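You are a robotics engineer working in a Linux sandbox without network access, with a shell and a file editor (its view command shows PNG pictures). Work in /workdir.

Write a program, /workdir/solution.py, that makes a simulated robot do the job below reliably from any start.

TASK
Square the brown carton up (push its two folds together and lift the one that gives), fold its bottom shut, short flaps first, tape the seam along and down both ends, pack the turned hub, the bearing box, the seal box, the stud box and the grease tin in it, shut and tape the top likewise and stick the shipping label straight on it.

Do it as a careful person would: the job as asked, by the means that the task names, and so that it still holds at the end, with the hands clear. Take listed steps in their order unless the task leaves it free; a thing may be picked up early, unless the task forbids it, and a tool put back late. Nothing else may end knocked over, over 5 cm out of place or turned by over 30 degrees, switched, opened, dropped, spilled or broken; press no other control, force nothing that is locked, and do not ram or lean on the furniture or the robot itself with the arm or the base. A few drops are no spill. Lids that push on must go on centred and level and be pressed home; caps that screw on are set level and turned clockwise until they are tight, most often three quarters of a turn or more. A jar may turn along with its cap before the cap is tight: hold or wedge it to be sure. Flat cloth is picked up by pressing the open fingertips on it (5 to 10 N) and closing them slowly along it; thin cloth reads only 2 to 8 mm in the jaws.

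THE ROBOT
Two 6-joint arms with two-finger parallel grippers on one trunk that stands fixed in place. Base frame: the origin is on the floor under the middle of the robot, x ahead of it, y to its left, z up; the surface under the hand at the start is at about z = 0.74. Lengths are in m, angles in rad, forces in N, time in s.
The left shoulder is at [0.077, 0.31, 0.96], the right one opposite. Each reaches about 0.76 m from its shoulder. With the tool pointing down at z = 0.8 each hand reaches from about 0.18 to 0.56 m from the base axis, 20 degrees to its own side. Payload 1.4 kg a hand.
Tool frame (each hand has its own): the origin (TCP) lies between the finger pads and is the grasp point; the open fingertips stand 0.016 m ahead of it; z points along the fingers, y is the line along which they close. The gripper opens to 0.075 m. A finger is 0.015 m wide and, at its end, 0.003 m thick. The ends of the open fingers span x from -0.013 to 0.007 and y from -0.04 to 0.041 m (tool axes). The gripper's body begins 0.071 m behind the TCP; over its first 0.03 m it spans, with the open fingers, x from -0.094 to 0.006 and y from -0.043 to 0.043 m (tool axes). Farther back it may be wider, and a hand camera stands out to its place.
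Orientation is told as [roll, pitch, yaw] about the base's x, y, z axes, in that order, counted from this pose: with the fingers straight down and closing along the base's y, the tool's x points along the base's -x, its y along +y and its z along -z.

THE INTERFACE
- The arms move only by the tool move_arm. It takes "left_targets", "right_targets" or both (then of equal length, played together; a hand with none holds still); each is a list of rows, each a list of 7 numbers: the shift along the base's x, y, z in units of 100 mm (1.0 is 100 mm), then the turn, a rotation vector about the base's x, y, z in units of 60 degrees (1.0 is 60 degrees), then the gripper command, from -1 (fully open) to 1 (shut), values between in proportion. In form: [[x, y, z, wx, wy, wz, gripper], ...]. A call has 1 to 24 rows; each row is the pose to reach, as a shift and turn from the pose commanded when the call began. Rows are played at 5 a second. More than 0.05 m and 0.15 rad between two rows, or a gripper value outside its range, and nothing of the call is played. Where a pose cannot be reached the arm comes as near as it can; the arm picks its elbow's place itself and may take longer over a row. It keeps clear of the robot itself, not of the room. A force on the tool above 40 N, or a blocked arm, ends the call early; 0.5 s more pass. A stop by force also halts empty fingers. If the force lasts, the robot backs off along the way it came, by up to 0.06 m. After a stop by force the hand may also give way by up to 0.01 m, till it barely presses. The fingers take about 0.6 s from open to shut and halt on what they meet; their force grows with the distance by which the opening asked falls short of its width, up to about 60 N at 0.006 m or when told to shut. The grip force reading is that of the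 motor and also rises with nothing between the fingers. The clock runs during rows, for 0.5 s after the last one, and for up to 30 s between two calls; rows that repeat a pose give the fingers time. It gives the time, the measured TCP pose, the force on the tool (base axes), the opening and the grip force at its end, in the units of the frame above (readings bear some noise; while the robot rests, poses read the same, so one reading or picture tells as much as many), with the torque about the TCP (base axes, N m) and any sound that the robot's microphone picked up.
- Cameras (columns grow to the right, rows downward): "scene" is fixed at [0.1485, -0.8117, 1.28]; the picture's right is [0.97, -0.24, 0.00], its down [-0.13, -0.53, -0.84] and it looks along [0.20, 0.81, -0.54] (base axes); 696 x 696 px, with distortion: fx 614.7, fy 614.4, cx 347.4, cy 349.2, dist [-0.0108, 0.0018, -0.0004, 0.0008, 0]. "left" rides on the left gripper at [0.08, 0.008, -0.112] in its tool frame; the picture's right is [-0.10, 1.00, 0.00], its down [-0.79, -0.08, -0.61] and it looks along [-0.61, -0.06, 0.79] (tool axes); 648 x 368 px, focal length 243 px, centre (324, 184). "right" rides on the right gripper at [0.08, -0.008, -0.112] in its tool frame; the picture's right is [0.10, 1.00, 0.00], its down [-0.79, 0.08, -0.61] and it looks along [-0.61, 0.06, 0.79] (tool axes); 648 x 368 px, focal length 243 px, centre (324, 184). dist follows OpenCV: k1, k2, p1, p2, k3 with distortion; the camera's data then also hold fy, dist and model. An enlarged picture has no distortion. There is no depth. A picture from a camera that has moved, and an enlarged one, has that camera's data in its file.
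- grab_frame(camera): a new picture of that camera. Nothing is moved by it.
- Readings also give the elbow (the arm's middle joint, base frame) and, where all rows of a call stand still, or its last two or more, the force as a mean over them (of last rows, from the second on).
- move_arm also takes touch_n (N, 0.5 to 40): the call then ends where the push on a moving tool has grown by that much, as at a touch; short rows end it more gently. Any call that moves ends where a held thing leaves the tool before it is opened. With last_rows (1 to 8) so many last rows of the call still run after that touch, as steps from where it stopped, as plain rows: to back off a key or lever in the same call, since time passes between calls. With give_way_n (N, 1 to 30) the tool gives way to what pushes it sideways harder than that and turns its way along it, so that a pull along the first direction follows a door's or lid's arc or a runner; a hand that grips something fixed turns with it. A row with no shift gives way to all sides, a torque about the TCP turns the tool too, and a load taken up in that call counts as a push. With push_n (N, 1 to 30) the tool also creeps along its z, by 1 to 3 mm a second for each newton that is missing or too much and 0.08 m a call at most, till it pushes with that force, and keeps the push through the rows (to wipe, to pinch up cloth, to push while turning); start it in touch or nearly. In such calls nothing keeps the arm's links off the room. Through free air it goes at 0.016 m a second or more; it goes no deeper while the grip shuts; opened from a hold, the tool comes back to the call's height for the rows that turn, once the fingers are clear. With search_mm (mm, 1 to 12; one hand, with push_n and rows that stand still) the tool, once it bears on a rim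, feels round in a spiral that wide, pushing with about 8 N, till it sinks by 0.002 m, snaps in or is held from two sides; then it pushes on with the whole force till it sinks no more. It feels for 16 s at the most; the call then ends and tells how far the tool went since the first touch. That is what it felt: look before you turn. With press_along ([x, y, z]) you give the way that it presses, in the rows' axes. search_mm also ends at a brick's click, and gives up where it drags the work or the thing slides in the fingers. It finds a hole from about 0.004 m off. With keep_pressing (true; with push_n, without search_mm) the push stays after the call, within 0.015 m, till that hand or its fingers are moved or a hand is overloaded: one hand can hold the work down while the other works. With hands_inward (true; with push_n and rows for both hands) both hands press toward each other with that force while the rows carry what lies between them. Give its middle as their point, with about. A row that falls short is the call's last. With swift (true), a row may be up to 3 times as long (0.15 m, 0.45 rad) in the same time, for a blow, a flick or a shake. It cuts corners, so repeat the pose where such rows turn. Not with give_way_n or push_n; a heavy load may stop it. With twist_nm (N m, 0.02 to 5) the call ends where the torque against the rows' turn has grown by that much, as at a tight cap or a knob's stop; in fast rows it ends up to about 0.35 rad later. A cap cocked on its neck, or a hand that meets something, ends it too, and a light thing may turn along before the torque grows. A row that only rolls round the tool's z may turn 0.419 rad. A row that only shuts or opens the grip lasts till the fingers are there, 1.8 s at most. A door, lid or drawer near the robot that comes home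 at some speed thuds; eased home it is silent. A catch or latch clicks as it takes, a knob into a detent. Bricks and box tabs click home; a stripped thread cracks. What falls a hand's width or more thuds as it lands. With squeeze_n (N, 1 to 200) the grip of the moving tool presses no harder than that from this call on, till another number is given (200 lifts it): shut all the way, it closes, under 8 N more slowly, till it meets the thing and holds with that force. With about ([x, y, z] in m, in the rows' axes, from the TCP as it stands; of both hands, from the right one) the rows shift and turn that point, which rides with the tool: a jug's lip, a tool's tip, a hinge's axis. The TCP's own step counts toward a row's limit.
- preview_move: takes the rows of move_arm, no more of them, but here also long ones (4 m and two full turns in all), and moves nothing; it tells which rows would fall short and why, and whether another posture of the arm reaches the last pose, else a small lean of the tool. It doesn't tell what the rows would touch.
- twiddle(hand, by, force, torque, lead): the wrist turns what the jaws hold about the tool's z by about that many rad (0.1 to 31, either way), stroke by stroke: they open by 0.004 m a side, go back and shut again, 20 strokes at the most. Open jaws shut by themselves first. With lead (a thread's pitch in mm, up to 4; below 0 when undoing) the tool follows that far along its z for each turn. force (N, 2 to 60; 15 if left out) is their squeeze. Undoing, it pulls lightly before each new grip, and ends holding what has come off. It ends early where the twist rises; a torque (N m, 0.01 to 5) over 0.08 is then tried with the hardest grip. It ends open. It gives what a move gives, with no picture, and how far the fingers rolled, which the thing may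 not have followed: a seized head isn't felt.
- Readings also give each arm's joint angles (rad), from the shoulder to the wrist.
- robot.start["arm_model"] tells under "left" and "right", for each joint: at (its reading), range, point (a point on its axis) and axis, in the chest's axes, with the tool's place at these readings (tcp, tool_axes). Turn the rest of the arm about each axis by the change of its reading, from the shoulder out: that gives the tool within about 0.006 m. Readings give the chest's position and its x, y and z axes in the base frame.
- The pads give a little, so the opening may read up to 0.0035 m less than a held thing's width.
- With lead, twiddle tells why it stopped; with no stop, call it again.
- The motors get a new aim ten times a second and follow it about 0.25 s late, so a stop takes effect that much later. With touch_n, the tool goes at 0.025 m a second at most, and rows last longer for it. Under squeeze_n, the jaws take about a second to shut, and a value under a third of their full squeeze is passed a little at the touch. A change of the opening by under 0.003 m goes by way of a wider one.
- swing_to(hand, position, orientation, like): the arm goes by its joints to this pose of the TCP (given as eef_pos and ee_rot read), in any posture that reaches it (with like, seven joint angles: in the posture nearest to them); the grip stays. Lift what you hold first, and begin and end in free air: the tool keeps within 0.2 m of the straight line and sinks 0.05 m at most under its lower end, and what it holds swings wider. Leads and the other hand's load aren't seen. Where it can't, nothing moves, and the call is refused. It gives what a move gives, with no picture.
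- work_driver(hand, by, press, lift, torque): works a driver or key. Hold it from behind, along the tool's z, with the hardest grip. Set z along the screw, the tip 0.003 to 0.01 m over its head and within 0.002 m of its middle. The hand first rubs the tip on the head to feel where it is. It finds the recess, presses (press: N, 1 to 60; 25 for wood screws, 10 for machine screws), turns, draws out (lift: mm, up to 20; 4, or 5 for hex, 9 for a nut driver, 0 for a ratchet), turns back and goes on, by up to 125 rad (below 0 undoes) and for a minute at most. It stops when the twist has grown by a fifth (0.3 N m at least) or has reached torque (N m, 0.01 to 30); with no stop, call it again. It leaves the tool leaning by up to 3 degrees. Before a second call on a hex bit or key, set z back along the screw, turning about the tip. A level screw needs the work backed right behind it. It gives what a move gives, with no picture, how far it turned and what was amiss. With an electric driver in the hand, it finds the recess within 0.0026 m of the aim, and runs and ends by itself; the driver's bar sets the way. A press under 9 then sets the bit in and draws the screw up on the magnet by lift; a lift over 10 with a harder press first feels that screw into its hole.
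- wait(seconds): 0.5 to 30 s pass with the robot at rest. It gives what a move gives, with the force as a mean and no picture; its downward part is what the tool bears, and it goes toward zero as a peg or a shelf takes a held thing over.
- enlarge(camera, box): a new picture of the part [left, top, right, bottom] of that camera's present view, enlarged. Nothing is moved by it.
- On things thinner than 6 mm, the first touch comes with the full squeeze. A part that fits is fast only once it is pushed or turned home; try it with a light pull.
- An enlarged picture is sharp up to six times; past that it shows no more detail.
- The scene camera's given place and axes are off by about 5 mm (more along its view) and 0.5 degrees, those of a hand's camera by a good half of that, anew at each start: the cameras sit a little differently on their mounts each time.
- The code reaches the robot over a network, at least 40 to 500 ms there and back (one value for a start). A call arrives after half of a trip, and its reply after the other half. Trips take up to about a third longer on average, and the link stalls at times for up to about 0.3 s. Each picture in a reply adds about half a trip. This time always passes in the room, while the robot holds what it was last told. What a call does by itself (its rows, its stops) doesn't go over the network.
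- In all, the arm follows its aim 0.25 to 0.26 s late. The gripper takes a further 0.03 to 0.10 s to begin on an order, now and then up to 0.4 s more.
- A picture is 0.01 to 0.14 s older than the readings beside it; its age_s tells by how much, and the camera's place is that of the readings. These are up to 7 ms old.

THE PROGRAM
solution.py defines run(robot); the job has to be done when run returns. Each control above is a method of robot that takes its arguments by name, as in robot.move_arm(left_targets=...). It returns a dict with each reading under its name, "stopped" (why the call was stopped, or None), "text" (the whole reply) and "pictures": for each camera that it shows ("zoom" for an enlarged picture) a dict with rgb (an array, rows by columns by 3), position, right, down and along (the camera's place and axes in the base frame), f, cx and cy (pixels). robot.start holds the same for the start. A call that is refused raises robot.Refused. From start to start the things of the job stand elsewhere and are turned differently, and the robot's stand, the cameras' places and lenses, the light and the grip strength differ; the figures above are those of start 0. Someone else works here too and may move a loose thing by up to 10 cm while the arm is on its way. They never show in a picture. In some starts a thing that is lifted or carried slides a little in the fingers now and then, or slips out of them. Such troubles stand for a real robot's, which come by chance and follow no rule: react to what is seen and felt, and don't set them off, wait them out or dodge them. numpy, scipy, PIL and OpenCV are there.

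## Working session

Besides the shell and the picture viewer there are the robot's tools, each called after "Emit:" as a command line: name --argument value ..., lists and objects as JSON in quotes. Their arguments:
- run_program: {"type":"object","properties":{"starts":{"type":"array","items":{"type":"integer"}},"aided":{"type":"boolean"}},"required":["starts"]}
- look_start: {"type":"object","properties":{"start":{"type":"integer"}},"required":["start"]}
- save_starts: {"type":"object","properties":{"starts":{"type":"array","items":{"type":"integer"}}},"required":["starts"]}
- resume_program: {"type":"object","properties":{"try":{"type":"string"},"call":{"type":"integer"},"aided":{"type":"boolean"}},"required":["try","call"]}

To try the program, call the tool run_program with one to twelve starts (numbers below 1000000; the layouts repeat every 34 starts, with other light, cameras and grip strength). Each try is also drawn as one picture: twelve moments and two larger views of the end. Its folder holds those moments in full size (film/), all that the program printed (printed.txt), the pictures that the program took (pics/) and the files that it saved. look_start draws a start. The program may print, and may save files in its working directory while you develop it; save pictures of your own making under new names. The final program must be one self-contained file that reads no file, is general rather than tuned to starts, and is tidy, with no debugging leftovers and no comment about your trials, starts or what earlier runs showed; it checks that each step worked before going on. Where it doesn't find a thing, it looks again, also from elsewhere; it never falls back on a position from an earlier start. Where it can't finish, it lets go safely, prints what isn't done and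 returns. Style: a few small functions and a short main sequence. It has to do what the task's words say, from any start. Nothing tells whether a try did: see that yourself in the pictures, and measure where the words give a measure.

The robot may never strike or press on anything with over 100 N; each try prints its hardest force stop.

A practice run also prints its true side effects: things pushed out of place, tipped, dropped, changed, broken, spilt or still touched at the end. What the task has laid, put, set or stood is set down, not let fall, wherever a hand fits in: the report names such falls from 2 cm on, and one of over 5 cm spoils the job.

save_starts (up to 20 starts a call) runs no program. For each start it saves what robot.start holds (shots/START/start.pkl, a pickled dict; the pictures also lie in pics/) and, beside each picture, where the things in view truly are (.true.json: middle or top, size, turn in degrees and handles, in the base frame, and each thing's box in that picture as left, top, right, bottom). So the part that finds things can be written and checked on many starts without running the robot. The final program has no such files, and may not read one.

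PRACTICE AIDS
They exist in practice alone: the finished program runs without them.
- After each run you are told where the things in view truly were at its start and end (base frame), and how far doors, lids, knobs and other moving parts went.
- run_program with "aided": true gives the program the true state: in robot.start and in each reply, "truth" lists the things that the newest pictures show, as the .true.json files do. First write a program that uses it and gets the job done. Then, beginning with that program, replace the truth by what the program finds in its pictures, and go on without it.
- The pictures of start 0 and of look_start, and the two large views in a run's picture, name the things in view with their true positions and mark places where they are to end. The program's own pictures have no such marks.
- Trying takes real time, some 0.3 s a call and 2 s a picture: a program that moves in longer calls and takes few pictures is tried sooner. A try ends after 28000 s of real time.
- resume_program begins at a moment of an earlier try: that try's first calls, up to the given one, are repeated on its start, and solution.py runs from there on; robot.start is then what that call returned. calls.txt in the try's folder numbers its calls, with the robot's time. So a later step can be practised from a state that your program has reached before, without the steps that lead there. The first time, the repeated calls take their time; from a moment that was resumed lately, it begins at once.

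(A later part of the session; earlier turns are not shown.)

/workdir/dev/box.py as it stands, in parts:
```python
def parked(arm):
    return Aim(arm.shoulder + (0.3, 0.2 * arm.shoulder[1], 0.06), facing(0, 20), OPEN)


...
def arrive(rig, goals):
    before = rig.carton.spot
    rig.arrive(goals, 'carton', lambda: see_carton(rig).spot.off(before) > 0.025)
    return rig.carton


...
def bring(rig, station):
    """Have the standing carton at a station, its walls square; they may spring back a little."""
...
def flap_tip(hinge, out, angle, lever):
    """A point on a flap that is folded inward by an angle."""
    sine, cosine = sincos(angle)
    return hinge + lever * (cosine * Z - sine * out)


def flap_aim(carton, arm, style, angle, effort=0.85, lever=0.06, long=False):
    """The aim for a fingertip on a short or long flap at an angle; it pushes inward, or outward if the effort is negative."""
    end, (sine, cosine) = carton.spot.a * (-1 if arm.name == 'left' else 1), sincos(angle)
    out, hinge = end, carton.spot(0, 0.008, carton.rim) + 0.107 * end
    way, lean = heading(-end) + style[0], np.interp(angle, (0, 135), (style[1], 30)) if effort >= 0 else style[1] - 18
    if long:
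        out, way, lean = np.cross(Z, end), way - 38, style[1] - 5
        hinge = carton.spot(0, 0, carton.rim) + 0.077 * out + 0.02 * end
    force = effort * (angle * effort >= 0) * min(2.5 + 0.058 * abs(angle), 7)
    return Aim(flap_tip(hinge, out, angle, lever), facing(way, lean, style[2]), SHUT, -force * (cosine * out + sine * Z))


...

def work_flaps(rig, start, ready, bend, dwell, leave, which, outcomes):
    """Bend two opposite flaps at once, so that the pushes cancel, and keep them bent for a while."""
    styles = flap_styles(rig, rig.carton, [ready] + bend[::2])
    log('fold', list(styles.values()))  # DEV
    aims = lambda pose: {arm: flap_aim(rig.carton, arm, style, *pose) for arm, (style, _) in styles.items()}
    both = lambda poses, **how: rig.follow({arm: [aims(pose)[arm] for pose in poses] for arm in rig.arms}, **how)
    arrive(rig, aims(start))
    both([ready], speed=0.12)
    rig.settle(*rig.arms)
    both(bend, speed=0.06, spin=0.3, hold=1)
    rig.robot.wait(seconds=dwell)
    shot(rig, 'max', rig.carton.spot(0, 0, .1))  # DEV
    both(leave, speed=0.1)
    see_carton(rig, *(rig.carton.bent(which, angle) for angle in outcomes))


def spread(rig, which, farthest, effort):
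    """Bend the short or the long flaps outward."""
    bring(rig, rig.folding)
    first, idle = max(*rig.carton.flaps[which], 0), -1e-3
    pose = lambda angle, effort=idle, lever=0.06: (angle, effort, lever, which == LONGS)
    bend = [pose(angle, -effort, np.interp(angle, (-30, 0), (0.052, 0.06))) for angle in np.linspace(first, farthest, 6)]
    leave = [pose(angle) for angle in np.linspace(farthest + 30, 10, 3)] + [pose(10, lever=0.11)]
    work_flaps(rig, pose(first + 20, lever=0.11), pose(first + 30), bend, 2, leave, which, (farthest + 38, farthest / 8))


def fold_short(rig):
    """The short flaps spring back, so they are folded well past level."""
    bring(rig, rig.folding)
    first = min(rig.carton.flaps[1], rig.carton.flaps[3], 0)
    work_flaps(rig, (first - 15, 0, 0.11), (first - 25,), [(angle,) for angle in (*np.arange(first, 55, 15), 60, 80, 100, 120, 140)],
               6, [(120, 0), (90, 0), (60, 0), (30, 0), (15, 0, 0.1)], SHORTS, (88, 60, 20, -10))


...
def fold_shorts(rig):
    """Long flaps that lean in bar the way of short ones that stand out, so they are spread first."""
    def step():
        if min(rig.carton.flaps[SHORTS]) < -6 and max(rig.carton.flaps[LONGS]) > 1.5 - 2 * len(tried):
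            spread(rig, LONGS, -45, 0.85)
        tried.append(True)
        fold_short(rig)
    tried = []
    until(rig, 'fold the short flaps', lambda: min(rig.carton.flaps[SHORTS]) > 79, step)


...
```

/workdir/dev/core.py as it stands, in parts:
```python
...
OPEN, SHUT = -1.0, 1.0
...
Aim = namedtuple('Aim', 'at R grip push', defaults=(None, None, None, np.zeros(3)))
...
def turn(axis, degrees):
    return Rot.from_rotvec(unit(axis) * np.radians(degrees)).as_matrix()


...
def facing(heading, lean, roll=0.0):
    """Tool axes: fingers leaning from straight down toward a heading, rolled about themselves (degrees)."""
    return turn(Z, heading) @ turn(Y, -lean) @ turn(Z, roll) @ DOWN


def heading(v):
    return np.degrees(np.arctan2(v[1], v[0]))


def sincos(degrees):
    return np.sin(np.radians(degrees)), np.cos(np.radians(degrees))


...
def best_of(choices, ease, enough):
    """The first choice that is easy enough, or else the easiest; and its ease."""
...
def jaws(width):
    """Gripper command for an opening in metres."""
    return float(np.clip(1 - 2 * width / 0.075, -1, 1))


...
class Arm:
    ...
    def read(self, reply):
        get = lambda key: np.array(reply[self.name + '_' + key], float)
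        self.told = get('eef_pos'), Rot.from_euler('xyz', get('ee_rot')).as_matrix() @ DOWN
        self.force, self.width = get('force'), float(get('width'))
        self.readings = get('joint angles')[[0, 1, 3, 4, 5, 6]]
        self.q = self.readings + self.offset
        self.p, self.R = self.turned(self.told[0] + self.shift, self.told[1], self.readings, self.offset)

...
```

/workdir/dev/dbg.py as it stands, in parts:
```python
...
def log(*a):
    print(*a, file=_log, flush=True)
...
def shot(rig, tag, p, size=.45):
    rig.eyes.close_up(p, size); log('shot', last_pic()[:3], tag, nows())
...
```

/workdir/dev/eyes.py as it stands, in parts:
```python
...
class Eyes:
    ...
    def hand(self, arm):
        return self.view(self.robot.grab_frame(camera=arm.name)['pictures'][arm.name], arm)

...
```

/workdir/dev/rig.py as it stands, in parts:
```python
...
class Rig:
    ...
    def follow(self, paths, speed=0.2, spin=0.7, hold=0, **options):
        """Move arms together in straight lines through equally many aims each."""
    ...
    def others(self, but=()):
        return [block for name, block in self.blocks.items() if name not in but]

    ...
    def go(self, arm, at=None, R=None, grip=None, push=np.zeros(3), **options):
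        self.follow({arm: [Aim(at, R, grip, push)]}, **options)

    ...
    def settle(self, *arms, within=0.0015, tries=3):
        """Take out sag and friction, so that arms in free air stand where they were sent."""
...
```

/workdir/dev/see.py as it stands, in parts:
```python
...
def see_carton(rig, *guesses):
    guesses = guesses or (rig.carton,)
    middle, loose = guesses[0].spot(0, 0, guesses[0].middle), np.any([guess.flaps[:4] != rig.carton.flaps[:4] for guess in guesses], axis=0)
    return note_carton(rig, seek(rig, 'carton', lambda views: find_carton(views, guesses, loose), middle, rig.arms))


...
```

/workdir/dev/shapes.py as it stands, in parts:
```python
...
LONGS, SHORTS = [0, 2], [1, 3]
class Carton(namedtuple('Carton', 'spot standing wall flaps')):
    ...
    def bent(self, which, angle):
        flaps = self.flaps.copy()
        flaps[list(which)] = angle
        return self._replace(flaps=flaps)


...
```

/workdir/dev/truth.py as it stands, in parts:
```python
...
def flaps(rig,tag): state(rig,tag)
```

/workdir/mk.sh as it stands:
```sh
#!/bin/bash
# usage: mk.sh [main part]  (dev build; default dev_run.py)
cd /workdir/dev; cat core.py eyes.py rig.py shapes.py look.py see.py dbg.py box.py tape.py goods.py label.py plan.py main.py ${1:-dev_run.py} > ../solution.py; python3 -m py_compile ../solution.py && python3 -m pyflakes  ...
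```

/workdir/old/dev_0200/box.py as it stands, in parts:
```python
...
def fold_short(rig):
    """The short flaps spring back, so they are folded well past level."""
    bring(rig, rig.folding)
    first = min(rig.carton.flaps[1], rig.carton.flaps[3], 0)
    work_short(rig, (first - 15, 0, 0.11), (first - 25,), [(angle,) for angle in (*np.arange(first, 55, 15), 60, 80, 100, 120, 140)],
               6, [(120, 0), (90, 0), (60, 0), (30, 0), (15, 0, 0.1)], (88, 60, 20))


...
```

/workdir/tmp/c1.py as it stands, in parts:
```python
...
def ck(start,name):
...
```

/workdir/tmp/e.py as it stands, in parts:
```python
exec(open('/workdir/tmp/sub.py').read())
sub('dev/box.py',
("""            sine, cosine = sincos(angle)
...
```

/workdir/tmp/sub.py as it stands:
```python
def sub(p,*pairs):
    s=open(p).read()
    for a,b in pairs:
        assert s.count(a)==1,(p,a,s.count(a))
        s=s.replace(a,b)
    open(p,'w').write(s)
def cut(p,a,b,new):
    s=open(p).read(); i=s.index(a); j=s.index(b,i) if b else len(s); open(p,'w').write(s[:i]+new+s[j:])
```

```bash
cd /workdir; cat dev/shapes.py dev/plan.py dev/main.py dev/final_run.py dev/dev_run.py dev/dbg.py
```

```text
GOODS = {'turned hub': (0.052, 0.052, 0.03), 'bearing box': (0.052, 0.052, 0.02), 'seal box': (0.052, 0.052, 0.022),
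         'stud box': (0.07, 0.042, 0.028), 'grease tin': (0.05, 0.05, 0.026)}
PAINT = {'stud box': 'yellow', 'seal box': 'green', 'bearing box': 'blue', 'grease tin': 'red', 'turned hub': 'grey'}
ROUND = ('turned hub', 'grease tin')
LONG, WIDE, HIGH, FLAP, BOARD = 0.21, 0.15, 0.092, 0.0755, 0.003
GUN_HEIGHT, LABEL_HEIGHT, LABEL_BERTH = 0.028, 0.075, 0.039
ORIGIN = Spot((0, 0), 0)
LONGS, SHORTS = [0, 2], [1, 3]


class Carton(namedtuple('Carton', 'spot standing wall flaps')):
    """Where the carton's middle is, whether it stands on an end, and the angles of its walls and flaps.

    The flaps go near, right, far, left: first those on top, or toward the robot while it lies, then the others."""

    def boards(self):
        sine, cosine = sincos(self.wall)
        long, short = LONG * X, WIDE * (cosine * X + sine * Z)
        corners = (0 * X, long, long + short, short) + 0.004 * max(cosine, 0) ** 2 * np.outer((0, 0, 1, 1), Z)
        boards = []
        for k, side in enumerate((long, short, -long, -short)):
            along, length, half = unit(side), np.linalg.norm(side), HIGH / 2 - 0.003 * (k % 2)
            inward = np.cross(along, Y)
            middle = corners[k] + (side - long - short) / 2
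            boards.append(Block(middle, np.c_[along, Y, inward], vec(length / 2 + BOARD / 2, half, BOARD / 2)))
            for end, angle in ((-Y, self.flaps[k]), (Y, self.flaps[k + 4])):
                out = sincos(angle)[1] * end + sincos(angle)[0] * inward
                boards.append(Block(middle + half * end + out * FLAP / 2, np.c_[along, out, np.cross(along, out)],
                                    vec(length / 2 - 0.002, FLAP / 2, BOARD / 2)))
        R, at = self.spot.R @ turn(X, -90 * self.standing), self.spot(0, 0, self.middle)
        return [Block(at + R @ board.at, R @ board.R, board.half) for board in boards]

    def solids(self):
        return [(cuboid(board), 'brown') for board in self.boards()]

    @property
    def middle(self):
        if not self.standing:
            return (WIDE * sincos(self.wall)[0] + BOARD) / 2
        return HIGH / 2 + (BOARD / 2 if self.flaps[4] > 45 else FLAP)

    @property
    def rim(self):
        return self.middle + HIGH / 2

    @property
    def base(self):
        """The spot of the wall on which it lies."""
        return self.spot.moved(-WIDE / 2 * sincos(self.wall)[1])

    def opened(self, wall):
        return self._replace(spot=self.base.moved(WIDE / 2 * sincos(wall)[1]), wall=wall)

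    def rolled(self, spot):
        return Carton(spot, not self.standing, 90, np.roll(self.flaps, 4 * self.standing))

    def hull(self):
        corners = (np.vstack([cuboid(board) for board in self.boards()]) - self.spot.at) @ self.spot.R
        low, high = corners.min(axis=0), corners.max(axis=0)
        return Block(self.spot(*(low + high) / 2), self.spot.R, (high - low) / 2)

    def variants(self):
        """The shapes that it may have taken."""
        if not self.standing:
            return [self.opened(wall) for wall in (2, 15, 45, 75, 110)]
        return [self.bent(SHORTS, short).bent(LONGS, long)
                for short, long in ((-35, 0), (0, 0), (50, 0), (88, 0), (90, (0, 50)), (90, 50), (90, 90))]

    def bent(self, which, angle):
        flaps = self.flaps.copy()
        flaps[list(which)] = angle
        return self._replace(flaps=flaps)


def flat_carton(base):
    return Carton(base, False, 90, np.zeros(8)).opened(2.0)


def good_solids(name, spot):
    if name == 'grease tin':
        return [(drum(spot, 0.025, 0.016, 0.026), 'red')]
    if name == 'turned hub':
        return [(drum(spot, 0.0265, 0.005, 0.009), 'thing'), (drum(spot, 0.0185, 0.009, 0.03), 'thing')]
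    return [(cuboid(spot.block(GOODS[name])), 'thing')]


def gun_solids(at, R):
    """The tape gun with its middle at a point, its length along R's x and its roll's axis along R's z."""
    parts = [(drum(ORIGIN, 0.054, -0.022, 0.026, 0.037, 0.0085), 'brown'),
             (drum(ORIGIN, 0.036, 0.0262, 0.027, 0.037, 0.0085), 'red'),
             (drum(ORIGIN, 0.012, -0.023, 0.025, 0.1415, -0.0505), 'thing'),
             (cuboid(Block(ORIGIN(-0.09, -0.017, 0.001), ORIGIN.R, vec(0.063, 0.0095, 0.015))), 'red')]
    return [(at + (points - ORIGIN.at) @ R.T, colour) for points, colour in parts]


def lying_gun(spot):
    return gun_solids(spot(0, 0, GUN_HEIGHT), spot.R)


def label_solids(spot):
    """The label, and the feeder that it juts out of."""
    return [(cuboid(Block(spot(0, 0, LABEL_HEIGHT), spot.R, vec(0.05, 0.032, 0.0003))), 'white'),
            (cuboid(spot.block((0.108, 0.11, 0.073), 0.035)), 'thing')]


SEALED = np.repeat([0.0, 90.0], 4)


def near_spots(x, y, way, ways):
    """Spots round a favoured one, the nearest first."""
    spots = [Spot((x + dx, y + dy), way + by) for dx in np.arange(-0.04, 0.101, 0.02) for dy in np.arange(-0.16, 0.121, 0.02) for by in ways]
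    return sorted(spots, key=Spot((x, y), way).off)


def room(rig, blocks):
    """How far (dm) some blocks stay from the things that remain in their places."""
    return 10 * clearance(blocks, rig.others(('table', 'carton', *GOODS)))


def footing(rig, spot):
    """How far (dm) a standing carton stays from the table's near edge."""
    return 10 * (cuboid(spot.block((LONG, WIDE, HIGH)))[:, 0].min() - rig.low[0])


def both_ends_up(spot):
    return Carton(spot, True, 90, np.zeros(8)), Carton(spot, True, 90, SEALED)


def opening_station(rig):
    def eases(spot):
        yield 30 * (min(spot(0.018, -0.132)[0], spot(0.28, -0.03)[0]) - rig.low[0]) - 0.2
        yield from (opening_hands(rig, spot.moved(0, v), gaping)[-1] for gaping, v in ((False, 0), (True, 0.014)))
        yield drag_holds(rig, rig.carton.base, spot)[1]
        tube = flat_carton(spot.moved(0, 0.02)).opened(90)
        yield Carry(rig, tube, tube._replace(spot=rig.folding)).ease
    return best_of(near_spots(max(rig.low[0] + 0.15, 0.43), -0.17, -90, (0, -10, 10, -20, 20, -30)), eases, 0.07)


def folding_station(rig):
    """Where the short flaps are folded and the goods are packed."""
    def eases(spot):
        upturned, upright = both_ends_up(spot)
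        yield footing(rig, spot) - 0.08
        yield room(rig, upright.bent(SHORTS, -80).boards()) - 0.1
        yield room(rig, upturned._replace(standing=False).boards()) - 0.05
        yield from (rig.ease(rig.right, berth_aim(upright, name, lean, up, 0), rig.others(['carton', 'table']))
                    for name, berth in BERTHS.items() for lean in berth.leans for up in (0, 0.09))
        for carton, first in ((upright, -60), (upturned, -25)):
            yield from (ease for _, ease in flap_styles(rig, carton, ((first,), (30,), (70,), (140,))).values())
        taped, lying = both_ends_up(rig.taping), upright._replace(standing=False)
        yield from (Carry(rig, *ends).ease for ends in ((lying, upturned), (taped[0], lying), (lying, upright), (upright, taped[1]), (upturned, taped[0])))
    return best_of(near_spots(max(rig.low[0] + 0.13, 0.41), -0.17, -85, (0, -10, 10, -20)), eases, 0.06)


def taping_station(rig):
    """Where the long flaps are folded and taped."""
    L, R = rig.arms

    def eases(spot):
        yield np.interp(footing(rig, spot), (-0.35, -0.25, -0.06), (-0.1, 0.03, 0.06))
        yield room(rig, both_ends_up(spot)[1].boards()) - 0.1
        for carton in both_ends_up(spot)[::-1]:
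            near = rig.others(['carton', 'roll', 'handle'])
            yield from (rig.ease(L, aim, near) for aim in (steadying_aim(carton, 0, 15, 3), astride_aim(carton, 0, 0.03, 16)))
            hold_gun(rig, LIFTED)
            rolling = [roller_aim(rig, carton, *pose) for pose in ROLLER_WAY]
            rolling = [rig.ease(R, aim, near) for aim in rolling] + [rig.apart(steadying_aim(carton), aim) - 0.42 for aim in rolling[-3:-1]]
            R.work_with(FINGERTIP)
            rig.grasp = None
            yield from rolling
            yield from (ease for _, ease in long_styles(rig, carton).values())
        yield from (Carry(rig, carton, carton).ease for carton in both_ends_up(spot))
    return best_of(near_spots(max(rig.low[0] + 0.12, 0.4), -0.2, -50, (0, 8, 15, -8)), eases, 0.06)


def labelling_station(rig):
    def eases(spot):
        carton = rig.carton._replace(spot=spot)
        yield footing(rig, spot) + 0.12
        yield room(rig, carton.boards()) - 0.1
        yield label_style(rig, carton)[1]
        yield Carry(rig, rig.carton, carton).ease
    return best_of(near_spots(*rig.carton.spot.at[:2], rig.carton.spot.heading, (0, -10, 10)), eases, 0.06)


def plan_stations(rig):
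    """Choose where to work on the carton; gives the zones that have to be free of goods."""
    with rig.ignoring(GOODS):
        rig.taping, c = taping_station(rig)
        rig.folding, b = folding_station(rig)
        rig.opening, a = opening_station(rig)
    log('plan', *('%.2f,%.2f,%.0f e%.2f |' % (*s.at[:2], s.heading, e) for s, e in ((rig.opening, a), (rig.folding, b), (rig.taping, c))))  # DEV
    dragged = [rig.carton.base.toward(rig.opening, share).block((0.39, 0.27, 0.1), 0.075) for share in (0.3, 0.6, 1)]
    return dragged + [rig.opening.block((0.38, 0.32, 0.1), 0, -0.01), rig.folding.block((0.4, 0.24, 0.1)), rig.taping.block((0.36, 0.22, 0.1))]


def make_room(rig):
    """Put the tape gun and the goods out of the way of the work."""
    rig.gun_rest = gun_rest(rig)
    move_gun(rig, rig.gun_rest)
    stow(rig, plan_stations(rig))


def turn_upright(rig):
    for _ in range(2):
        roll_over(rig, rig.folding)


def put_gun_back(rig):
    park(rig, rig.left)
    move_gun(rig, rig.gun_home or rig.gun)


def let_go(rig):
    """Set down what the hands hold and take them away from the work."""
    with suppress(Stuck, rig.robot.Refused):
        withdraw(rig)
        if rig.grasp:
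            lay_gun(rig, rig.gun_rest)
        for arm in rig.arms:
            if len(arm.held):
                set_down(rig, arm)
    with suppress(Stuck, rig.robot.Refused):
        park(rig, *rig.arms)


STEPS = (('find the things', survey),
         ('make room', make_room),
         ('square the carton up', square),
         ('stand it bottom up', lambda rig: roll_over(rig, rig.folding)),
         ('fold the short bottom flaps', fold_shorts),
         ('fold the long bottom flaps', fold_longs),
         ('tape the bottom', tape),
         ('turn the carton upright', turn_upright),
         ('pack the goods', pack),
         ('fold the short top flaps', fold_shorts),
         ('fold the long top flaps', fold_longs),
         ('tape the top', tape),
         ('stick the label on', stick_label),
         ('put the tape gun back', put_gun_back))


def run(robot):
    rig, undone = Rig(robot), [task for task, _ in STEPS]
    try:
        for task, step in STEPS:
            step(rig)
            undone.remove(task)
    except Exception as trouble:
        print(f'Stopped: {trouble}. Not done: {", ".join(undone)}.')
    let_go(rig)


NAMES = 'survey room square stand short long tape flip pack short2 long2 tape2 label home park'.split()
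def run(robot):
    run_steps(robot, list(zip(NAMES, [step for _, step in STEPS] + [let_go])))


# ---- development only ----
import os, time, json, pickle, glob
np.set_printoptions(precision=3, suppress=True, linewidth=200)
_log = open('trace.txt', 'a')
TRUTH, SEEN = {}, []
def log(*a):
    print(*a, file=_log, flush=True)
def _trace(self, arm, reply):
    extra = [k + ':' + str(reply[k])[:80] for k in reply if not k.startswith(('left_', 'right_', 'chest')) and k not in ('truth', 'pictures', 'text', 'time', 'stopped') and 'joints allow' not in k and 'stop' not in k]
    f = lambda v, k=1: ','.join('%d' % round(x * k) for x in v)
    log(arm.name[0].upper(), 't%.0f' % reply['time'], 'at', f(arm.at, 1000), 'e', f(arm.at - arm.aim.at, 1000),
        'd', f(np.degrees(rotvec(arm.R @ arm.aim.R.T))), 'F', f(arm.force), 'w%.1f' % (1000 * arm.width), 'c%d/%d' % (1000 * np.linalg.norm(arm.sent[0] - arm.p), np.degrees(np.linalg.norm(rotvec(arm.sent[1] @ arm.R.T)))), reply['stopped'] or '', *extra)
Rig.trace = _trace
def last_pic():
    return os.path.basename(max(glob.glob('pics/*.png') or ['p/0_-'], key=lambda f: (int(f.split('/')[1].split('_')[0]), f)))[:-4]
def start_no():
    return int(os.getcwd().rsplit('start', 1)[1].split('_')[0])
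def wrap(d, p): return (d + p / 2) % p - p / 2
class Spy:
    def __init__(self, robot): self.r, self.start, self.Refused, self.t = robot, robot.start, robot.Refused, robot.start['time']
    def __getattr__(self, name):
        def call(**k):
            r = getattr(self.r, name)(**k); self.t = r.get('time', self.t)
            if name in ('move_arm',): TRUTH.clear()
            for t in r.get('truth') or []: TRUTH[t['name'].replace('brown carton ', '')] = t
            return r
        return call
_view = Eyes.view
def _view2(self, picture, holder=None):
    with open('views.pkl', 'ab') as f:
        pickle.dump((last_pic(), {k: v for k, v in picture.items() if k != 'rgb'}, holder and holder.name, {k: v for k, v in RIG.reply.items() if k.startswith(('left_', 'right_', 'time'))}, self.errors, [a.held for a in self.arms], getattr(RIG, 'carton', None) and (RIG.carton.spot.at, RIG.carton.spot.heading, *RIG.carton[1:]), dict(TRUTH)), f)
    return _view(self, picture, holder)
Eyes.view = _view2
def nows():
    return ' '.join('%s=%d' % (''.join(w[0] for w in k.split()), round(v['now'])) for k, v in sorted(TRUTH.items()) if 'now' in v and abs(v['now']) > 2 and k not in ('back wall', 'right wall'))
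def check_carton(rig):
    c, t = rig.carton, TRUTH.get('brown carton'); e = ''
    if t:
        sn, co = sincos(c.wall)
        front = c.base(0, 0) if not c.standing else c.spot(-.075 * co, -.0735 * sn) if c.flaps[4] < 45 else c.spot(0, .0735)
        e = 'err %d,%d,%.0f' % (*((front - t['centre']) @ c.spot.R * 1000)[:2].round(), wrap(c.spot.heading - t['yaw'], 180)) + (' tilt %s' % t.get('tilt') if abs(wrap(t.get('tilt', 0), 90)) > 2 else '')
    log('##', last_pic()[:3], '%.3f,%.3f,%.0f w%.0f' % (*c.spot.at[:2], c.spot.heading, c.wall), c.flaps[:4].round().astype(int), e, nows())
def check_spot(rig, name, s):
    t = TRUTH.get(name)
    log('#', name[:8], '%.3f,%.3f,%.0f' % (*s.at[:2], s.heading), 'err %d,%d,%.0f' % (*((s.at - t['centre']) * 1000)[:2].round(), wrap(s.heading - t['yaw'], 1 if name in ROUND else 90)) if t else '')
def true_pitch(axes):
    g = TRUTH.get('red tape gun')
    if g:
        v = (np.array(g['centre']) - g['handles'][0]) @ axes
        return 'T%.1f' % -np.degrees(np.arctan2(v[2], v[0]))
def in_box(c):
    w = [np.array(TRUTH[k]['centre']) for k in ('left wall', 'right wall') if k in TRUTH]; t = TRUTH.get('brown carton')
    mid = np.mean(w, axis=0) if len(w) == 2 else t['centre'] - .0785 * c.spot.n if t else c.spot.at
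    return str(len(w)) + ' ' + ' '.join('%s %d,%d,%d t%d' % (k[:3], *((TRUTH[k]['centre'] - mid) @ c.spot.R * 1000)[:2].round(), 1000 * (TRUTH[k]['centre'][2] - TABLE), TRUTH[k]['tilt']) for k in BERTHS if k in TRUTH and np.linalg.norm(TRUTH[k]['centre'] - mid) < .12)
def shot(rig, tag, p, size=.45):
    rig.eyes.close_up(p, size); log('shot', last_pic()[:3], tag, nows())
def freeze(v):
    return ('Spot', v.at, v.heading) if isinstance(v, Spot) else (type(v).__name__, *map(freeze, v)) if isinstance(v, tuple) and hasattr(v, '_fields') else {k: freeze(x) for k, x in v.items()} if isinstance(v, dict) else ('T', *map(freeze, v)) if isinstance(v, tuple) else ('v', v)
def thaw(v):
    return {k: thaw(x) for k, x in v.items()} if isinstance(v, dict) else v[1] if v[0] == 'v' else Spot(*v[1:]) if v[0] == 'Spot' else tuple(map(thaw, v[1:])) if v[0] == 'T' else globals()[v[0]](*map(thaw, v[1:]))
def checkpoint(rig, k, name):
    rig.note(rig.robot.wait(seconds=0.5))
    state = {n: freeze(v) for n, v in vars(rig).items() if n not in ('robot', 'left', 'right', 'arms', 'reply', 'eyes')}
    pickle.dump((name, state, rig.eyes.errors, [{n: freeze(v) for n, v in vars(a).items()} for a in rig.arms], rig.start0), open('/workdir/ckpt/%d_%.2f.pkl' % (start_no(), rig.robot.t), 'wb'))
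    log('=====', name, 't=%.2f' % rig.robot.t, 'cpu %.0f' % time.process_time(), time.strftime('%T'))
def resumed(robot):
    global RIG
    s = robot.start
    if s['time'] < 1:
        RIG = Rig(Spy(robot)); RIG.start0 = {k: v for k, v in s.items() if k != 'truth'}
        pickle.dump(RIG.start0, open('start.pkl', 'wb'))
        return RIG, None
    f = min(glob.glob('/workdir/ckpt/%d_*.pkl' % start_no()), key=lambda f: abs(float(f.split('_')[-1][:-4]) - s['time']))
    name, state, errors, arms, start0 = pickle.load(open(f, 'rb')); log('resume', f, name, s['time'])
    spy = Spy(robot); spy.start = start0; pickle.dump(start0, open('start.pkl', 'wb'))
    RIG = rig = Rig(spy); rig.eyes.learn(errors, [])
    for n, v in state.items(): setattr(rig, n, thaw(v))
    for a, d in zip(rig.arms, arms): vars(a).update({n: thaw(v) for n, v in d.items()})
    rig.note(s)
    return rig, name
def run_steps(robot, steps):
    rig, name = resumed(robot)
    names = [n for n, _ in steps]
    for k, (n, step) in list(enumerate(steps))[names.index(name) if name else 0:]:
        if k and n != name: checkpoint(rig, k, n)
        try: step(rig)
        except Exception as e:
            import traceback; log('note FAIL', n, repr(e), [(f.name, f.lineno) for f in traceback.extract_tb(e.__traceback__)][2:]); print('FAIL', n, repr(e)[:100]); let_go(rig); return
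    checkpoint(rig, 99, 'end')
```

```bash
cd /workdir; cat dev/goods.py dev/label.py
```

```text
Berth = namedtuple('Berth', 'u v z way leans tilt')
BERTHS = {'turned hub': Berth(0, -0.025, 0.003, 180, (0, 12), 0), 'bearing box': Berth(0.06, 0.006, 0.006, 0, (30,), 7),
          'seal box': Berth(-0.06, 0.006, 0.006, 180, (30,), 7), 'stud box': Berth(0, 0.037, 0.005, 180, (0, 11), 16),
          'grease tin': Berth(0.002, 0.027, 0.034, 180, (0, 16), 7)}
WEIGHTS = {'turned hub': 1.8, 'bearing box': 1.2, 'seal box': 0.7, 'stud box': 1.2, 'grease tin': 0.7}
LEANS, SKEWS = (0, 20, 35, 46, 52), (0, 15, -15)
SLIDING = ((25, 0), (40, 0), (50, 0), (50, -90), (50, 90), (65, -90), (65, 90))


def girth(name):
    return 0.037 if name == 'turned hub' else GOODS[name][1]


def grip_aim(name, spot, lean, up=0.0, slack=0.03):
    """The aim for a hand round a good; the jaws close across the spot's heading. What goes to the carton's ends juts out ahead."""
    faced, back = facing(spot.heading, lean), 0.0005 * min(lean, BERTHS[name].leans[0])
    return Aim(spot(-back, 0, up + (0.0345 if name == 'turned hub' else 0.024)) + faced @ FINGERTIP, faced, jaws(girth(name) + slack))


def hover_aim(name, spot, lean):
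    """The aim for a hand whose camera has the good in view."""
    return grip_aim(name, spot.moved(-0.06 * sincos(lean)[0]), lean, 0.07)


def holds(name, spot, skews=(0,)):
    """The spot with all headings at which a hand can close on the good."""
    ways = range(0, 360, 20 if name in ROUND else 180 if name == 'stud box' else 90)
    return [spot.moved(degrees=way + skew) for skew in (skews[:1] if name in ROUND else skews) for way in ways]


def handy(rig, arm, name, spots, lean):
    """Of these spots, the first at which an arm can easily hold a good; and that ease."""
    near, loose = rig.others([name]), rig.others([name, 'table'])

    def eases(spot):
        low = grip_aim(name, spot, lean)
        yield from (rig.ease(arm, aim, near) for aim in (low, grip_aim(name, spot, lean, 0.07)))
        yield 10 * gap(arm.balls(arm.solve(*arm.tool(low))[0], low.grip)[-2:], loose)
        yield rig.ease(arm, hover_aim(name, spot, lean), near)
        yield rig.apart(*(low if each is arm else parked(each) for each in rig.arms)) - 0.65
    return best_of(spots, eases, 0.1)


def taking(rig, arm, name, leans, place=None):
    """The easiest hold and lean with which an arm can take a good where it stands, or at a place; and that ease."""
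    def eases(way):
        yield min(handy(rig, arm, name, [way[0]], way[1])[1], 0.1) - 0.0015 * way[2]
    ways = [(spot, lean, abs(skew)) for skew in SKEWS[:1 if name in ROUND else 3] for lean in leans for spot in holds(name, place or rig.goods[name], (skew,))]
    (spot, lean, _), ease = best_of(ways, eases, 0.1)
    return spot, lean, ease


def free_spots(rig, name, favoured, taboo=()):
    """Places for a good, well apart from all else, the nearest to a favoured one first."""
    places = within(table_places(0.02), rig.low + 0.042, rig.high - (0.045, 0.05))
    blocks = rig.others((name, 'table', 'leaflet'))
    places = [at for at in places if gap(np.r_[at, 0.058][None], blocks) > 0 and (not taboo or gap(np.r_[at, 0.046][None], taboo) > 0)]
    return [Spot(at, 0) for at in sorted(places, key=lambda at: np.linalg.norm(at[:2] - favoured))]


def approach_good(rig, arm, name, aim):
    """Bring a hand over a good and make sure that it still stands where it stood."""
    before, other = rig.goods[name], rig.arms[arm is rig.left]
    rig.arrive({other: parked(other), arm: aim}, name, lambda: np.linalg.norm(see_good(rig, name, before, arm).at - before.at) > 0.02)
    return rig.goods[name]


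def take_good(rig, arm, name, spot, lean):
    now = approach_good(rig, arm, name, hover_aim(name, spot, lean))
    spot = min(holds(name, now if name not in ROUND else Spot(now.at, spot.heading), SKEWS), key=spot.off)
    for up in (0.03, 0.0):
        rig.follow({arm: [grip_aim(name, spot, lean, up)]}, speed=0.1)
        rig.settle(arm, within=0.002)
    rig.go(arm, grip=SHUT, hold=3)
    log('grip', name, arm.width)  # DEV
    if not -0.008 < arm.width - girth(name) < (0.016 if name == 'stud box' else 0.006):
        raise Upset(f'the {name} is not in the hand')
    arm.work_with(FINGERTIP, (WEIGHTS[name], np.zeros(3)), (0, 0, 0.005, 0.035))
    rig.carried = name, spot, lean
    del rig.blocks[name]
    rig.shift(arm, 0.07 * Z, speed=0.12)
    log('grip sag', (arm.at - arm.aim.at) * 1000)  # DEV


def lower_good(rig, arm, aim, over):
    """Lower the held good by aims that are given for a height and a slack of the jaws; tells whether it got right down."""
    shut = lambda up: aim(up, 0)._replace(grip=SHUT)
    for up in (over, 0.012):
        rig.follow({arm: [shut(up)]}, speed=0.1)
        rig.settle(arm, within=0.002, tries=3 if up > 0.03 else 1)
    rig.follow({arm: [shut(0.004), shut(-0.003)]}, speed=0.04, hold=1)
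    log('down', (arm.at - shut(0).at) * 1000)  # DEV
    return arm.at[2] < shut(0).at[2] + 0.007


def release_good(rig, arm, aim, away):
    arm.work_with(FINGERTIP)
    rig.follow({arm: [aim(0, 0)._replace(grip=SHUT)]})
    rig.follow({arm: [aim(0, 0.013)]}, hold=2)
    rig.follow({arm: [aim(0.035, 0.013), away]}, speed=0.1)


def set_down(rig, arm, place=None):
    """Set the held good down on a place, or else where it was taken."""
    name, taken, lean = rig.carried
    place = place or taken
    rig.travel({arm: grip_aim(name, place, lean, 0.07)._replace(grip=SHUT)})
    aim = lambda up, slack: grip_aim(name, place, lean, up, slack)
    lower_good(rig, arm, aim, 0.04)
    release_good(rig, arm, aim, hover_aim(name, place, lean))
    see_good(rig, name, place, arm)


def slide_way(rig, name):
    """With which arm, held how, and to where a good can best be slid, straight or round a corner; and how easy that is."""
    spot, top, near = rig.goods[name], GOODS[name][2] * Z, rig.others([name])

    def eases(way):
        arm, faced, stops = way
        for start, goal in zip((spot, *stops), stops):
            yield 10 * min(*(goal.at[:2] - rig.low), *(rig.high - goal.at[:2])) - 0.3
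            yield 10 * clearance([start.toward(goal, share).block(GOODS[name]) for share in (0.5, 1)], rig.others((name, 'table'))) + 0.02
            yield from (rig.ease(arm, Aim(at + top, faced, SHUT), near) for at in (start.at, start.at + 0.04 * Z, goal.at))
        if goal not in taken:
            taken[goal] = max(taking(rig, taker, name, LEANS, goal)[2] for taker in rig.arms)
        yield taken[goal]
    shifted = lambda start, far, way: Spot(start.at + far * turn(Z, way) @ X, spot.heading)
    paths, taken = [(shifted(spot, far, way),) for far in (0.05, 0.08, 0.11) for way in range(90, 271, 30)], {}
    paths += [(corner, shifted(corner, far, 180)) for aside in (0.06, 0.09, 0.12) for corner in (shifted(spot, aside, 85), shifted(spot, aside, -85))
              for far in (0.08, 0.12)]
    (arm, faced, stops), ease = best_of([(arm, facing(heading(spot.at - arm.shoulder) + off, *style), stops) for stops in paths for arm in rig.arms
                                         for off in (0, -25, 25) for style in SLIDING], eases, 0.07)
    return arm, faced, stops[0], ease


def slide_good(rig, name):
    """Slide a good that no hand can close on to a better place, under a fingertip."""
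    arm, faced, goal, ease = slide_way(rig, name)
    log('move slide', arm.name, name, goal.at, np.degrees(np.arccos(-faced[2, 2])).round(), round(ease, 2))  # DEV
    if ease < -0.03:
        raise Stuck(f'the {name} is out of reach')
    on = lambda spot, up, push=np.zeros(3): Aim(spot(0, 0, GOODS[name][2] + up), faced, SHUT, push)
    spot = approach_good(rig, arm, name, on(rig.goods[name], 0.04))
    rig.follow({arm: [on(spot, 0.012)]}, speed=0.1)
    rig.settle(arm)
    pull = 2 * unit(goal.at - spot.at) - 5 * Z
    rig.follow({arm: [on(spot, 0, -5 * Z)]}, speed=0.05, hold=1)
    rig.follow({arm: [on(spot, 0, pull), on(goal, 0, pull)]}, speed=0.05, hold=1)
    shot(rig, 'slid', goal.at, .25)  # DEV
    rig.follow({arm: [on(goal, 0, -5 * Z), on(goal, 0.003), on(goal, 0.06)]}, speed=0.05)
    see_good(rig, name, goal, arm)


def move_good(rig, arm, name, targets):
    """Have an arm take a good to the first of some spots that it reaches well; tells whether it could."""
    def eases(lean):
        yield taking(rig, arm, name, [lean])[2]
        yield handy(rig, arm, name, places, lean)[1]
    places = [spot for target in targets for spot in holds(name, target)]
    lean, ease = best_of(LEANS, eases, 0.1)
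    log('move', arm.name, name, lean, round(ease, 2))  # DEV
    if ease > 0.02:
        place = handy(rig, arm, name, places, lean)[0]
        take_good(rig, arm, name, *taking(rig, arm, name, [lean])[:2])
        set_down(rig, arm, place)
    return ease > 0.02


def put_aside(rig, name, zones):
    return move_good(rig, rig.left, name, free_spots(rig, name, (0.36, 0.2), zones)[:25])


def relay_spots(rig, arm, name, leans):
    """A few spots at which an arm could take a good with ease."""
    spots = []
    for free in free_spots(rig, name, (rig.low[0] + 0.08, 0.02), [rig.goods[name].block((0.001, 0.001, 0.01))]):
        way, far = heading(free.at - arm.shoulder), np.linalg.norm((free.at - arm.shoulder)[:2])
        found = [handy(rig, arm, name, [free.moved(degrees=way + by) for by in (0, 30, -30, 60, -60, 90, -90)], lean)
                 for lean in leans if far < 0.48 + 0.0033 * lean]
        spots += [spot for spot, ease in found if ease > 0.07][:1]
        if len(spots) > 7:
            break
    return spots


def clear_relay(rig, name, leans):
    """Move another good off the place where the left hand would put one for the right; tells whether it could."""
    with rig.ignoring(GOODS):
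        spots = [spot for spot in relay_spots(rig, rig.right, name, leans) if spot.at[1] > rig.carton.spot.at[1]]
    zones = [spot.block((0.13, 0.13, 0.1)) for spot in spots[:1]]
    crowd = [each for each in rig.goods if each != name and zones and clearance([rig.blocks[each]], zones) < 0]
    return any(put_aside(rig, each, zones) for each in crowd)


def hand_over(rig, arm, name, leans):
    """Tells whether an arm can take a good with one of these leans; if not, the good is moved to or toward where it can."""
    if taking(rig, arm, name, leans)[2] > 0.04:
        return True
    other = rig.arms[arm is rig.left]
    brings = lambda mover, wanted: taking(rig, mover, name, LEANS)[2] > 0.02 and move_good(rig, mover, name, relay_spots(rig, arm, name, wanted))
    clears = lambda wanted: arm is rig.right and clear_relay(rig, name, wanted)
    if not (brings(other, leans) or clears(leans) or brings(arm, leans) or clears(LEANS[:4]) or brings(other, LEANS[:4])):
        slide_good(rig, name)
    return False


def berth_aim(carton, name, lean, up, slack, aside=0.0):
    """The aim for a good over its berth; those at the ends are pushed up to the wall as they come down."""
    u, v, z, way, leans, tilt = BERTHS[name]
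    spot = carton.spot.moved(u + aside, v, way).moved(np.interp(up, (0.004, 0.012), (0.02 * (leans[0] > 0), 0)))
    tilted = turn(carton.spot.a, tilt)
    aim = grip_aim(name, spot, lean, 0, slack)
    rise = z + up + abs(sincos(tilt)[0]) * GOODS[name][1] / 2
    return Aim(spot(0, 0, rise) + tilted @ (aim.at - spot.at), tilted @ aim.R, aim.grip)


def pack_good(rig, name):
    R, leans = rig.right, BERTHS[name].leans
    for arm in rig.arms:
        if len(arm.held) and not (arm is R and rig.carried[0] == name and rig.carried[2] in leans):
            set_down(rig, arm)
    if not len(R.held):
        until(rig, 'spread the short flaps', lambda: max(rig.carton.flaps[SHORTS]) < -22, lambda: spread(rig, SHORTS, -80, 0.68), 4)
        bring(rig, rig.folding)
        if not hand_over(rig, R, name, leans):
            return
        take_good(rig, R, name, *taking(rig, R, name, leans)[:2])
    lean = rig.carried[2]
    rig.travel({R: berth_aim(rig.carton, name, lean, 0.19 - BERTHS[name].z, 0)._replace(grip=SHUT)})
    carton = see_carton(rig)
    park(rig, rig.left)
    for over, aside in ((0.15 - BERTHS[name].z, 0), (0.025, 0.009), (0.025, -0.009), (0.025, 0)):
        aim = lambda up, slack: berth_aim(carton, name, lean, up, slack, aside)
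        if lower_good(rig, R, aim, over):
            break
    release_good(rig, R, aim, aim(0.18 - BERTHS[name].z, 0.013))
    del rig.goods[name]
    rig.eyes.hand(R); log('shot', last_pic(), in_box(carton))  # DEV


def pack(rig):
    for name in BERTHS:
        until(rig, f'pack the {name}', lambda: name not in rig.goods, lambda: pack_good(rig, name), 12)


def stow(rig, zones):
    """Put the goods out of the zones in which the carton is to be worked, and within reach of the left hand."""
    L = rig.left

    def step(name):
        for arm in rig.arms:
            if len(arm.held):
                set_down(rig, arm)
        if hand_over(rig, L, name, LEANS) and not put_aside(rig, name, zones):
            slide_good(rig, name)

    def clear(name):
        return name in rig.blocks and clearance([rig.blocks[name]], zones) > 0.002 and np.linalg.norm((rig.goods[name].at - L.shoulder)[:2]) < 0.665

    for name in sorted(GOODS, key=lambda name: rig.goods[name].at[0]):
        until(rig, f'move the {name} aside', lambda: clear(name), lambda: step(name), 6)


def pinch_aim(label, z, style, back=0.0, width=0.0):
    """The aim for jaws over and under the label's near end."""
    faced = facing(label.heading + style[0], *style[1:])
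    return Aim(label(-0.035, 0, z) - back * unit(faced[:, 2] * (1, 1, 0)), faced, jaws(width))


def label_style(rig, carton):
    """How the left hand can both take the label and lay it on the carton, and how easy that is."""
    L, berth = rig.left, carton.spot.moved(0, LABEL_BERTH)
    near, shut = rig.others(('label', 'feeder', 'carton')), carton.bent(range(4), 90).hull()

    def eases(style):
        yield from (rig.ease(L, pinch_aim(rig.label, LABEL_HEIGHT + up, style, back, 0.03), near + [shut]) for up, back in ((0, 0), (0, 0.035), (0.07, 0.03)))
        yield from (rig.ease(L, pinch_aim(berth, carton.rim + 0.006, style, back), near) for back in (0, 0.04))
    return best_of([(off, lean, roll) for off in (0, -15, 15, -30) for lean in (75, 68, 82) for roll in (-90, 90)], eases, 0.1)


def take_label(rig):
    """Pinch the end that juts out and peel the label off its feeder."""
    L, before = rig.left, rig.label
    park(rig, rig.right)
    rig.travel({L: Aim(before(-0.06, 0, 0.17), facing(heading(before.at - L.shoulder), 35), OPEN)})
    label = see_label(rig, before)
    rig.pinch, ease = label_style(rig, rig.carton)
    log('note pinch', rig.pinch, ease)  # DEV
    aim = lambda up, *how: pinch_aim(label, LABEL_HEIGHT + up, rig.pinch, *how)
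    rig.travel({L: aim(0.015, 0.035, 0.03)})
    for back in (0.028, 0):
        rig.follow({L: [aim(0, back, 0.03)]}, speed=0.05)
        rig.settle(L)
    rig.go(L, grip=SHUT, hold=3)
    L.work_with(FINGERTIP, NO_LOAD, [(0, 0, z, 0.035) for z in (0.04, 0.08)])
    rig.follow({L: [aim(0.07, 0.035)]}, speed=0.04)


def lay_label(rig):
    """Lay the label on the far long flap, pin it with the right hand and draw the left one out from under it."""
    L, R = rig.arms
    aim = lambda up, *how: pinch_aim(berth, top + up, rig.pinch, *how)
    top, berth = rig.carton.rim + 0.003, rig.carton.spot.moved(0, LABEL_BERTH)
    watch = Aim(berth(0.07, 0, top + 0.11), facing(berth.heading + 150, 15), SHUT)
    goal = berth = arrive(rig, {L: aim(0.07), R: watch}).spot.moved(0, LABEL_BERTH)
    rig.follow({L: [aim(0.052)]}, speed=0.1)
    rig.settle(L)
    seen = see_held_label(rig, berth, top + 0.052)
    berth = Spot(goal.at - (seen(-0.035) - berth(-0.035)), 2 * goal.heading - seen.heading)
    for up in (0.045, 0.025, 0.012, 0.004):
        rig.follow({L: [aim(up)]}, speed=0.04)
        rig.settle(L, within=0.002, tries=1)
    rig.follow({R: [Aim(goal(0.025, 0, top + 0.02))]}, speed=0.1)
    rig.settle(R, within=0.002)
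    rig.follow({R: [Aim(goal(0.025, 0, top), push=-7 * Z)]}, speed=0.04, hold=2)
    L.work_with(FINGERTIP)
    rig.follow({L: [aim(0.007, 0, 0.008)]}, hold=2)
    rig.follow({L: [aim(0.007, 0.045, 0.008)]}, speed=0.03)
    rig.follow({L: [aim(0.06, 0.07, 0.008)], R: [Aim(goal(0.025, 0, top + 0.02))]}, speed=0.1)
    park(rig, L)


def inspect_label(rig):
    way = heading(rig.carton.spot.at - rig.right.shoulder)
    rig.travel({rig.right: Aim(Spot(rig.carton.spot(0, LABEL_BERTH), way)(-0.04, 0, rig.carton.rim + 0.11), facing(way, 12), SHUT)})
    return see_laid_label(rig)


def smooth_label(rig, label):
    """Stroke the label down from its middle to both ends, along its middle and along its edges."""
    R = rig.right
    faced = facing(heading(label.at - R.shoulder), 25)
    for v in (0, -0.021, 0.021):
        for way in (-1, 1):
            aim = lambda u, up, press=0: Aim(label(u * way, v, rig.carton.rim + 0.003 + up), faced, SHUT, -press * Z)
            rig.follow({R: [aim(0, 0.015)]}, speed=0.1)
            rig.settle(R, within=0.003)
            rig.follow({R: [aim(0, 0, 8), aim(0.02, 0, 8), aim(0.05, 0, 8), aim(0.05, 0.015)]}, speed=0.04)


def stick_label(rig):
    def lay():
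        if not len(rig.left.held):
            bring(rig, station)
            take_label(rig)
        lay_label(rig)
        done.add('laid')

    def smooth():
        smooth_label(rig, inspect_label(rig))
        done.add('smoothed')
    done, station = set(), labelling_station(rig)[0]
    until(rig, 'lay the label on the carton', lambda: 'laid' in done, lay, 4)
    until(rig, 'smooth the label down', lambda: 'smoothed' in done, smooth, 3)
    askew = inspect_label(rig).heading - rig.carton.spot.heading
    if abs(askew) > 8:
        raise Stuck(f'the label is {abs(askew):.0f} degrees askew')
```

```bash
cd /workdir; cat > tmp/e1.py <<'EOF'
exec(open('/workdir/tmp/sub.py').read())
sub('dev/box.py',
('''def flap_aim(carton, arm, style, angle, effort=0.85, lever=0.06, long=False):
    """The aim for a fingertip on a short or long flap at an angle; it pushes inward, or outward if the effort is negative."""
    end, (sine, cosine) = carton.spot.a * (-1 if arm.name == 'left' else 1), sincos(angle)
    out, hinge = end, carton.spot(0, 0.008, carton.rim) + 0.107 * end
    way, lean = heading(-end) + style[0], np.interp(angle, (0, 135), (style[1], 30)) if effort >= 0 else style[1] - 18
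    if long:
        out, way, lean = np.cross(Z, end), way - 38, style[1] - 5
        hinge = carton.spot(0, 0, carton.rim) + 0.077 * out + 0.02 * end
''','''def flap_aim(carton, arm, style, angle, effort=0.85, lever=0.06):
    """The aim for a fingertip on a short flap at an angle; it pushes inward, or outward if the effort is negative."""
    out, (sine, cosine) = carton.spot.a * (-1 if arm.name == 'left' else 1), sincos(angle)
    hinge = carton.spot(0, 0.008, carton.rim) + 0.107 * out
    way, lean = heading(-out) + style[0], np.interp(angle, (0, 135), (style[1], 30)) if effort >= 0 else style[1] - 18
'''),
('def work_flaps(rig, start, ready, bend, dwell, leave, which, outcomes):\n    """Bend two opposite flaps','def work_flaps(rig, start, ready, bend, dwell, leave, outcomes):\n    """Bend both short flaps'),
('rig.carton.bent(which, angle) for angle in outcomes','rig.carton.bent(SHORTS, angle) for angle in outcomes'),
('(15, 0, 0.1)], SHORTS, (88','(15, 0, 0.1)], (88'))
cut('dev/box.py','def spread(rig, which','def fold_short(rig)','''def spread(rig):
    """Bend the short flaps outward, to make way for the hand."""
    bring(rig, rig.folding)
    first, idle = max(*rig.carton.flaps[SHORTS], 0), -1e-3
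    bend = [(angle, -0.68, np.interp(angle, (-30, 0), (0.052, 0.06))) for angle in np.linspace(first, -80, 6)]
    leave = [(-50, idle), (-20, idle), (10, idle), (10, idle, 0.11)]
    work_flaps(rig, (first + 20, idle, 0.11), (first + 30, idle), bend, 2, leave, (-42, -10))


def flare(rig, flap):
    """Pinch a long flap of the packed carton and bend it outward."""
    def aim(style, angle, lever=0.048, width=0.0):
        out = (flap - 1) * carton.spot.n
        faced = turn(np.cross(out, Z), angle) @ facing(carton.spot.heading + style[1], style[2])
        return Aim(flap_tip(carton.spot(0, 0, carton.rim) + 0.0765 * out, out, angle, lever), faced, jaws(width))
    carton, near = rig.carton, rig.others(['carton'])
    first, styles = carton.flaps[flap], [(arm, way, lean) for lean in (15, 30, 45, 0) for arm, way in zip(rig.arms, (0, 180))]
    style, ease = best_of(styles, lambda style: (rig.ease(style[0], aim(style, angle), near) for angle in (first, -25, -48)), 0.1)
    log('fold flare', style[0].name, style[1:], ease)  # DEV
    arm = style[0]
    carton = arrive(rig, {each: aim(style, first, 0.11, 0.04) if each is arm else parked(each) for each in rig.arms})
    rig.follow({arm: [aim(style, first, width=0.04)]}, speed=0.1)
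    rig.settle(arm)
    rig.go(arm, grip=SHUT, hold=3)
    rig.follow({arm: [aim(style, angle) for angle in np.linspace(first, -48, 5)]}, speed=0.06, spin=0.4, hold=10)
    shot(rig, 'max', rig.carton.spot(0, 0, .1))  # DEV
    rig.follow({arm: [aim(style, angle) for angle in (-35, -22, -10)]}, speed=0.06, spin=0.4)
    rig.follow({arm: [aim(style, -10, width=0.04)]}, hold=2)
    rig.follow({arm: [aim(style, -10, 0.11, 0.04)]}, speed=0.1)
    see_carton(rig, carton.bent([flap], -10), carton)


''')
sub('dev/box.py',
('''        if min(rig.carton.flaps[SHORTS]) < -6 and max(rig.carton.flaps[LONGS]) > 1.5 - 2 * len(tried):
            spread(rig, LONGS, -45, 0.85)
''','''        for flap in LONGS:
            if not rig.goods and min(rig.carton.flaps[SHORTS]) < -6 and rig.carton.flaps[flap] > 2 - 1.5 * len(tried):
                flare(rig, flap)
'''),
('so they are spread first','so they are bent outward first'))
sub('dev/goods.py',('lambda: spread(rig, SHORTS, -80, 0.68), 4)','lambda: spread(rig), 4)'))
EOF
python3 tmp/e1.py; ./mk.sh; cat tmp/sub.py; cat tmp/c1.py
cat > tmp/g6.py <<'EOF'
exec(open('tmp/c1.py').read())
for s in (269,264,240,254,265,262,242,238):
  try: rig=ck(s,'pack')
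  except Exception as e: continue
  carton=rig.carton; near=rig.others(['carton'])
  for flap in (0,2):
    def aim(style, angle, lever=0.048, width=0.0):
        out = (flap - 1) * carton.spot.n
        faced = turn(np.cross(out, Z), angle) @ facing(carton.spot.heading + style[1], style[2])
        return Aim(flap_tip(carton.spot(0, 0, carton.rim) + 0.0765 * out, out, angle, lever), faced, jaws(width))
    styles = [(arm, way, lean) for lean in (15, 30, 45, 0) for arm, way in zip(rig.arms, (0, 180))]
    style, ease = best_of(styles, lambda style: (rig.ease(style[0], aim(style, angle), near) for angle in (5, -25, -48)), 0.1)
    print(s,flap,style[0].name,style[1:],round(ease,2), aim(style,-48).R[:,2].round(2))
EOF
OMP_NUM_THREADS=1 python3 tmp/g6.py
```

```text
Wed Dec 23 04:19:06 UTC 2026
def sub(p,*pairs):
    s=open(p).read()
    for a,b in pairs:
        assert s.count(a)==1,(p,a,s.count(a))
        s=s.replace(a,b)
    open(p,'w').write(s)
def cut(p,a,b,new):
    s=open(p).read(); i=s.index(a); j=s.index(b,i) if b else len(s); open(p,'w').write(s[:i]+new+s[j:])
exec(open('/workdir/tmp/off.py').read())
def ck(start,name):
    fs=sorted(glob.glob('/workdir/ckpt/%d_*.pkl'%start),key=os.path.getmtime)
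    for f in fs[::-1]:
        n,state,errors,arms,start0=pickle.load(open(f,'rb'))
        if n==name: break
    class Rb: start=start0
    rig=Rig(Rb); rig.eyes.learn(errors,[])
    for n,v in state.items(): setattr(rig,n,thaw(v))
    for a,d in zip(rig.arms,arms): vars(a).update({n:thaw(v) for n,v in d.items()})
    return rig
def thaw(v):
    return {k: thaw(x) for k, x in v.items()} if isinstance(v, dict) else v[1] if v[0] == 'v' else Spot(*v[1:]) if v[0] == 'Spot' else tuple(map(thaw, v[1:])) if v[0] == 'T' else globals()[v[0]](*map(thaw, v[1:]))
269 0 right (180, 15) 0.1 [ 0.62  0.44 -0.65]
269 2 left (0, 45) -1.16 [-0.32 -0.82 -0.47]
264 0 left (0, 30) 0.1 [ 0.75 -0.31 -0.58]
264 2 left (0, 45) -0.85 [-0.32 -0.82 -0.47]
240 0 right (180, 15) 0.1 [ 0.63  0.44 -0.65]
240 2 left (0, 45) -1.65 [-0.32 -0.82 -0.47]
254 0 left (0, 30) 0.1 [ 0.69 -0.44 -0.58]
254 2 right (180, 45) -1.11 [-0.59  0.66 -0.47]
265 0 left (0, 30) 0.1 [ 0.69 -0.44 -0.58]
265 2 right (180, 45) -1.07 [-0.59  0.66 -0.47]
262 0 right (180, 15) 0.08 [ 0.68  0.35 -0.65]
262 2 right (180, 0) -1.62 [-0.74 -0.09 -0.67]
242 0 right (180, 15) 0.1 [ 0.7   0.31 -0.65]
242 2 right (180, 0) -2.0 [-0.74 -0.05 -0.67]
238 0 right (180, 15) -0.13 [ 0.69  0.33 -0.65]
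238 2 right (180, 45) -0.2 [-0.59  0.65 -0.47]
```

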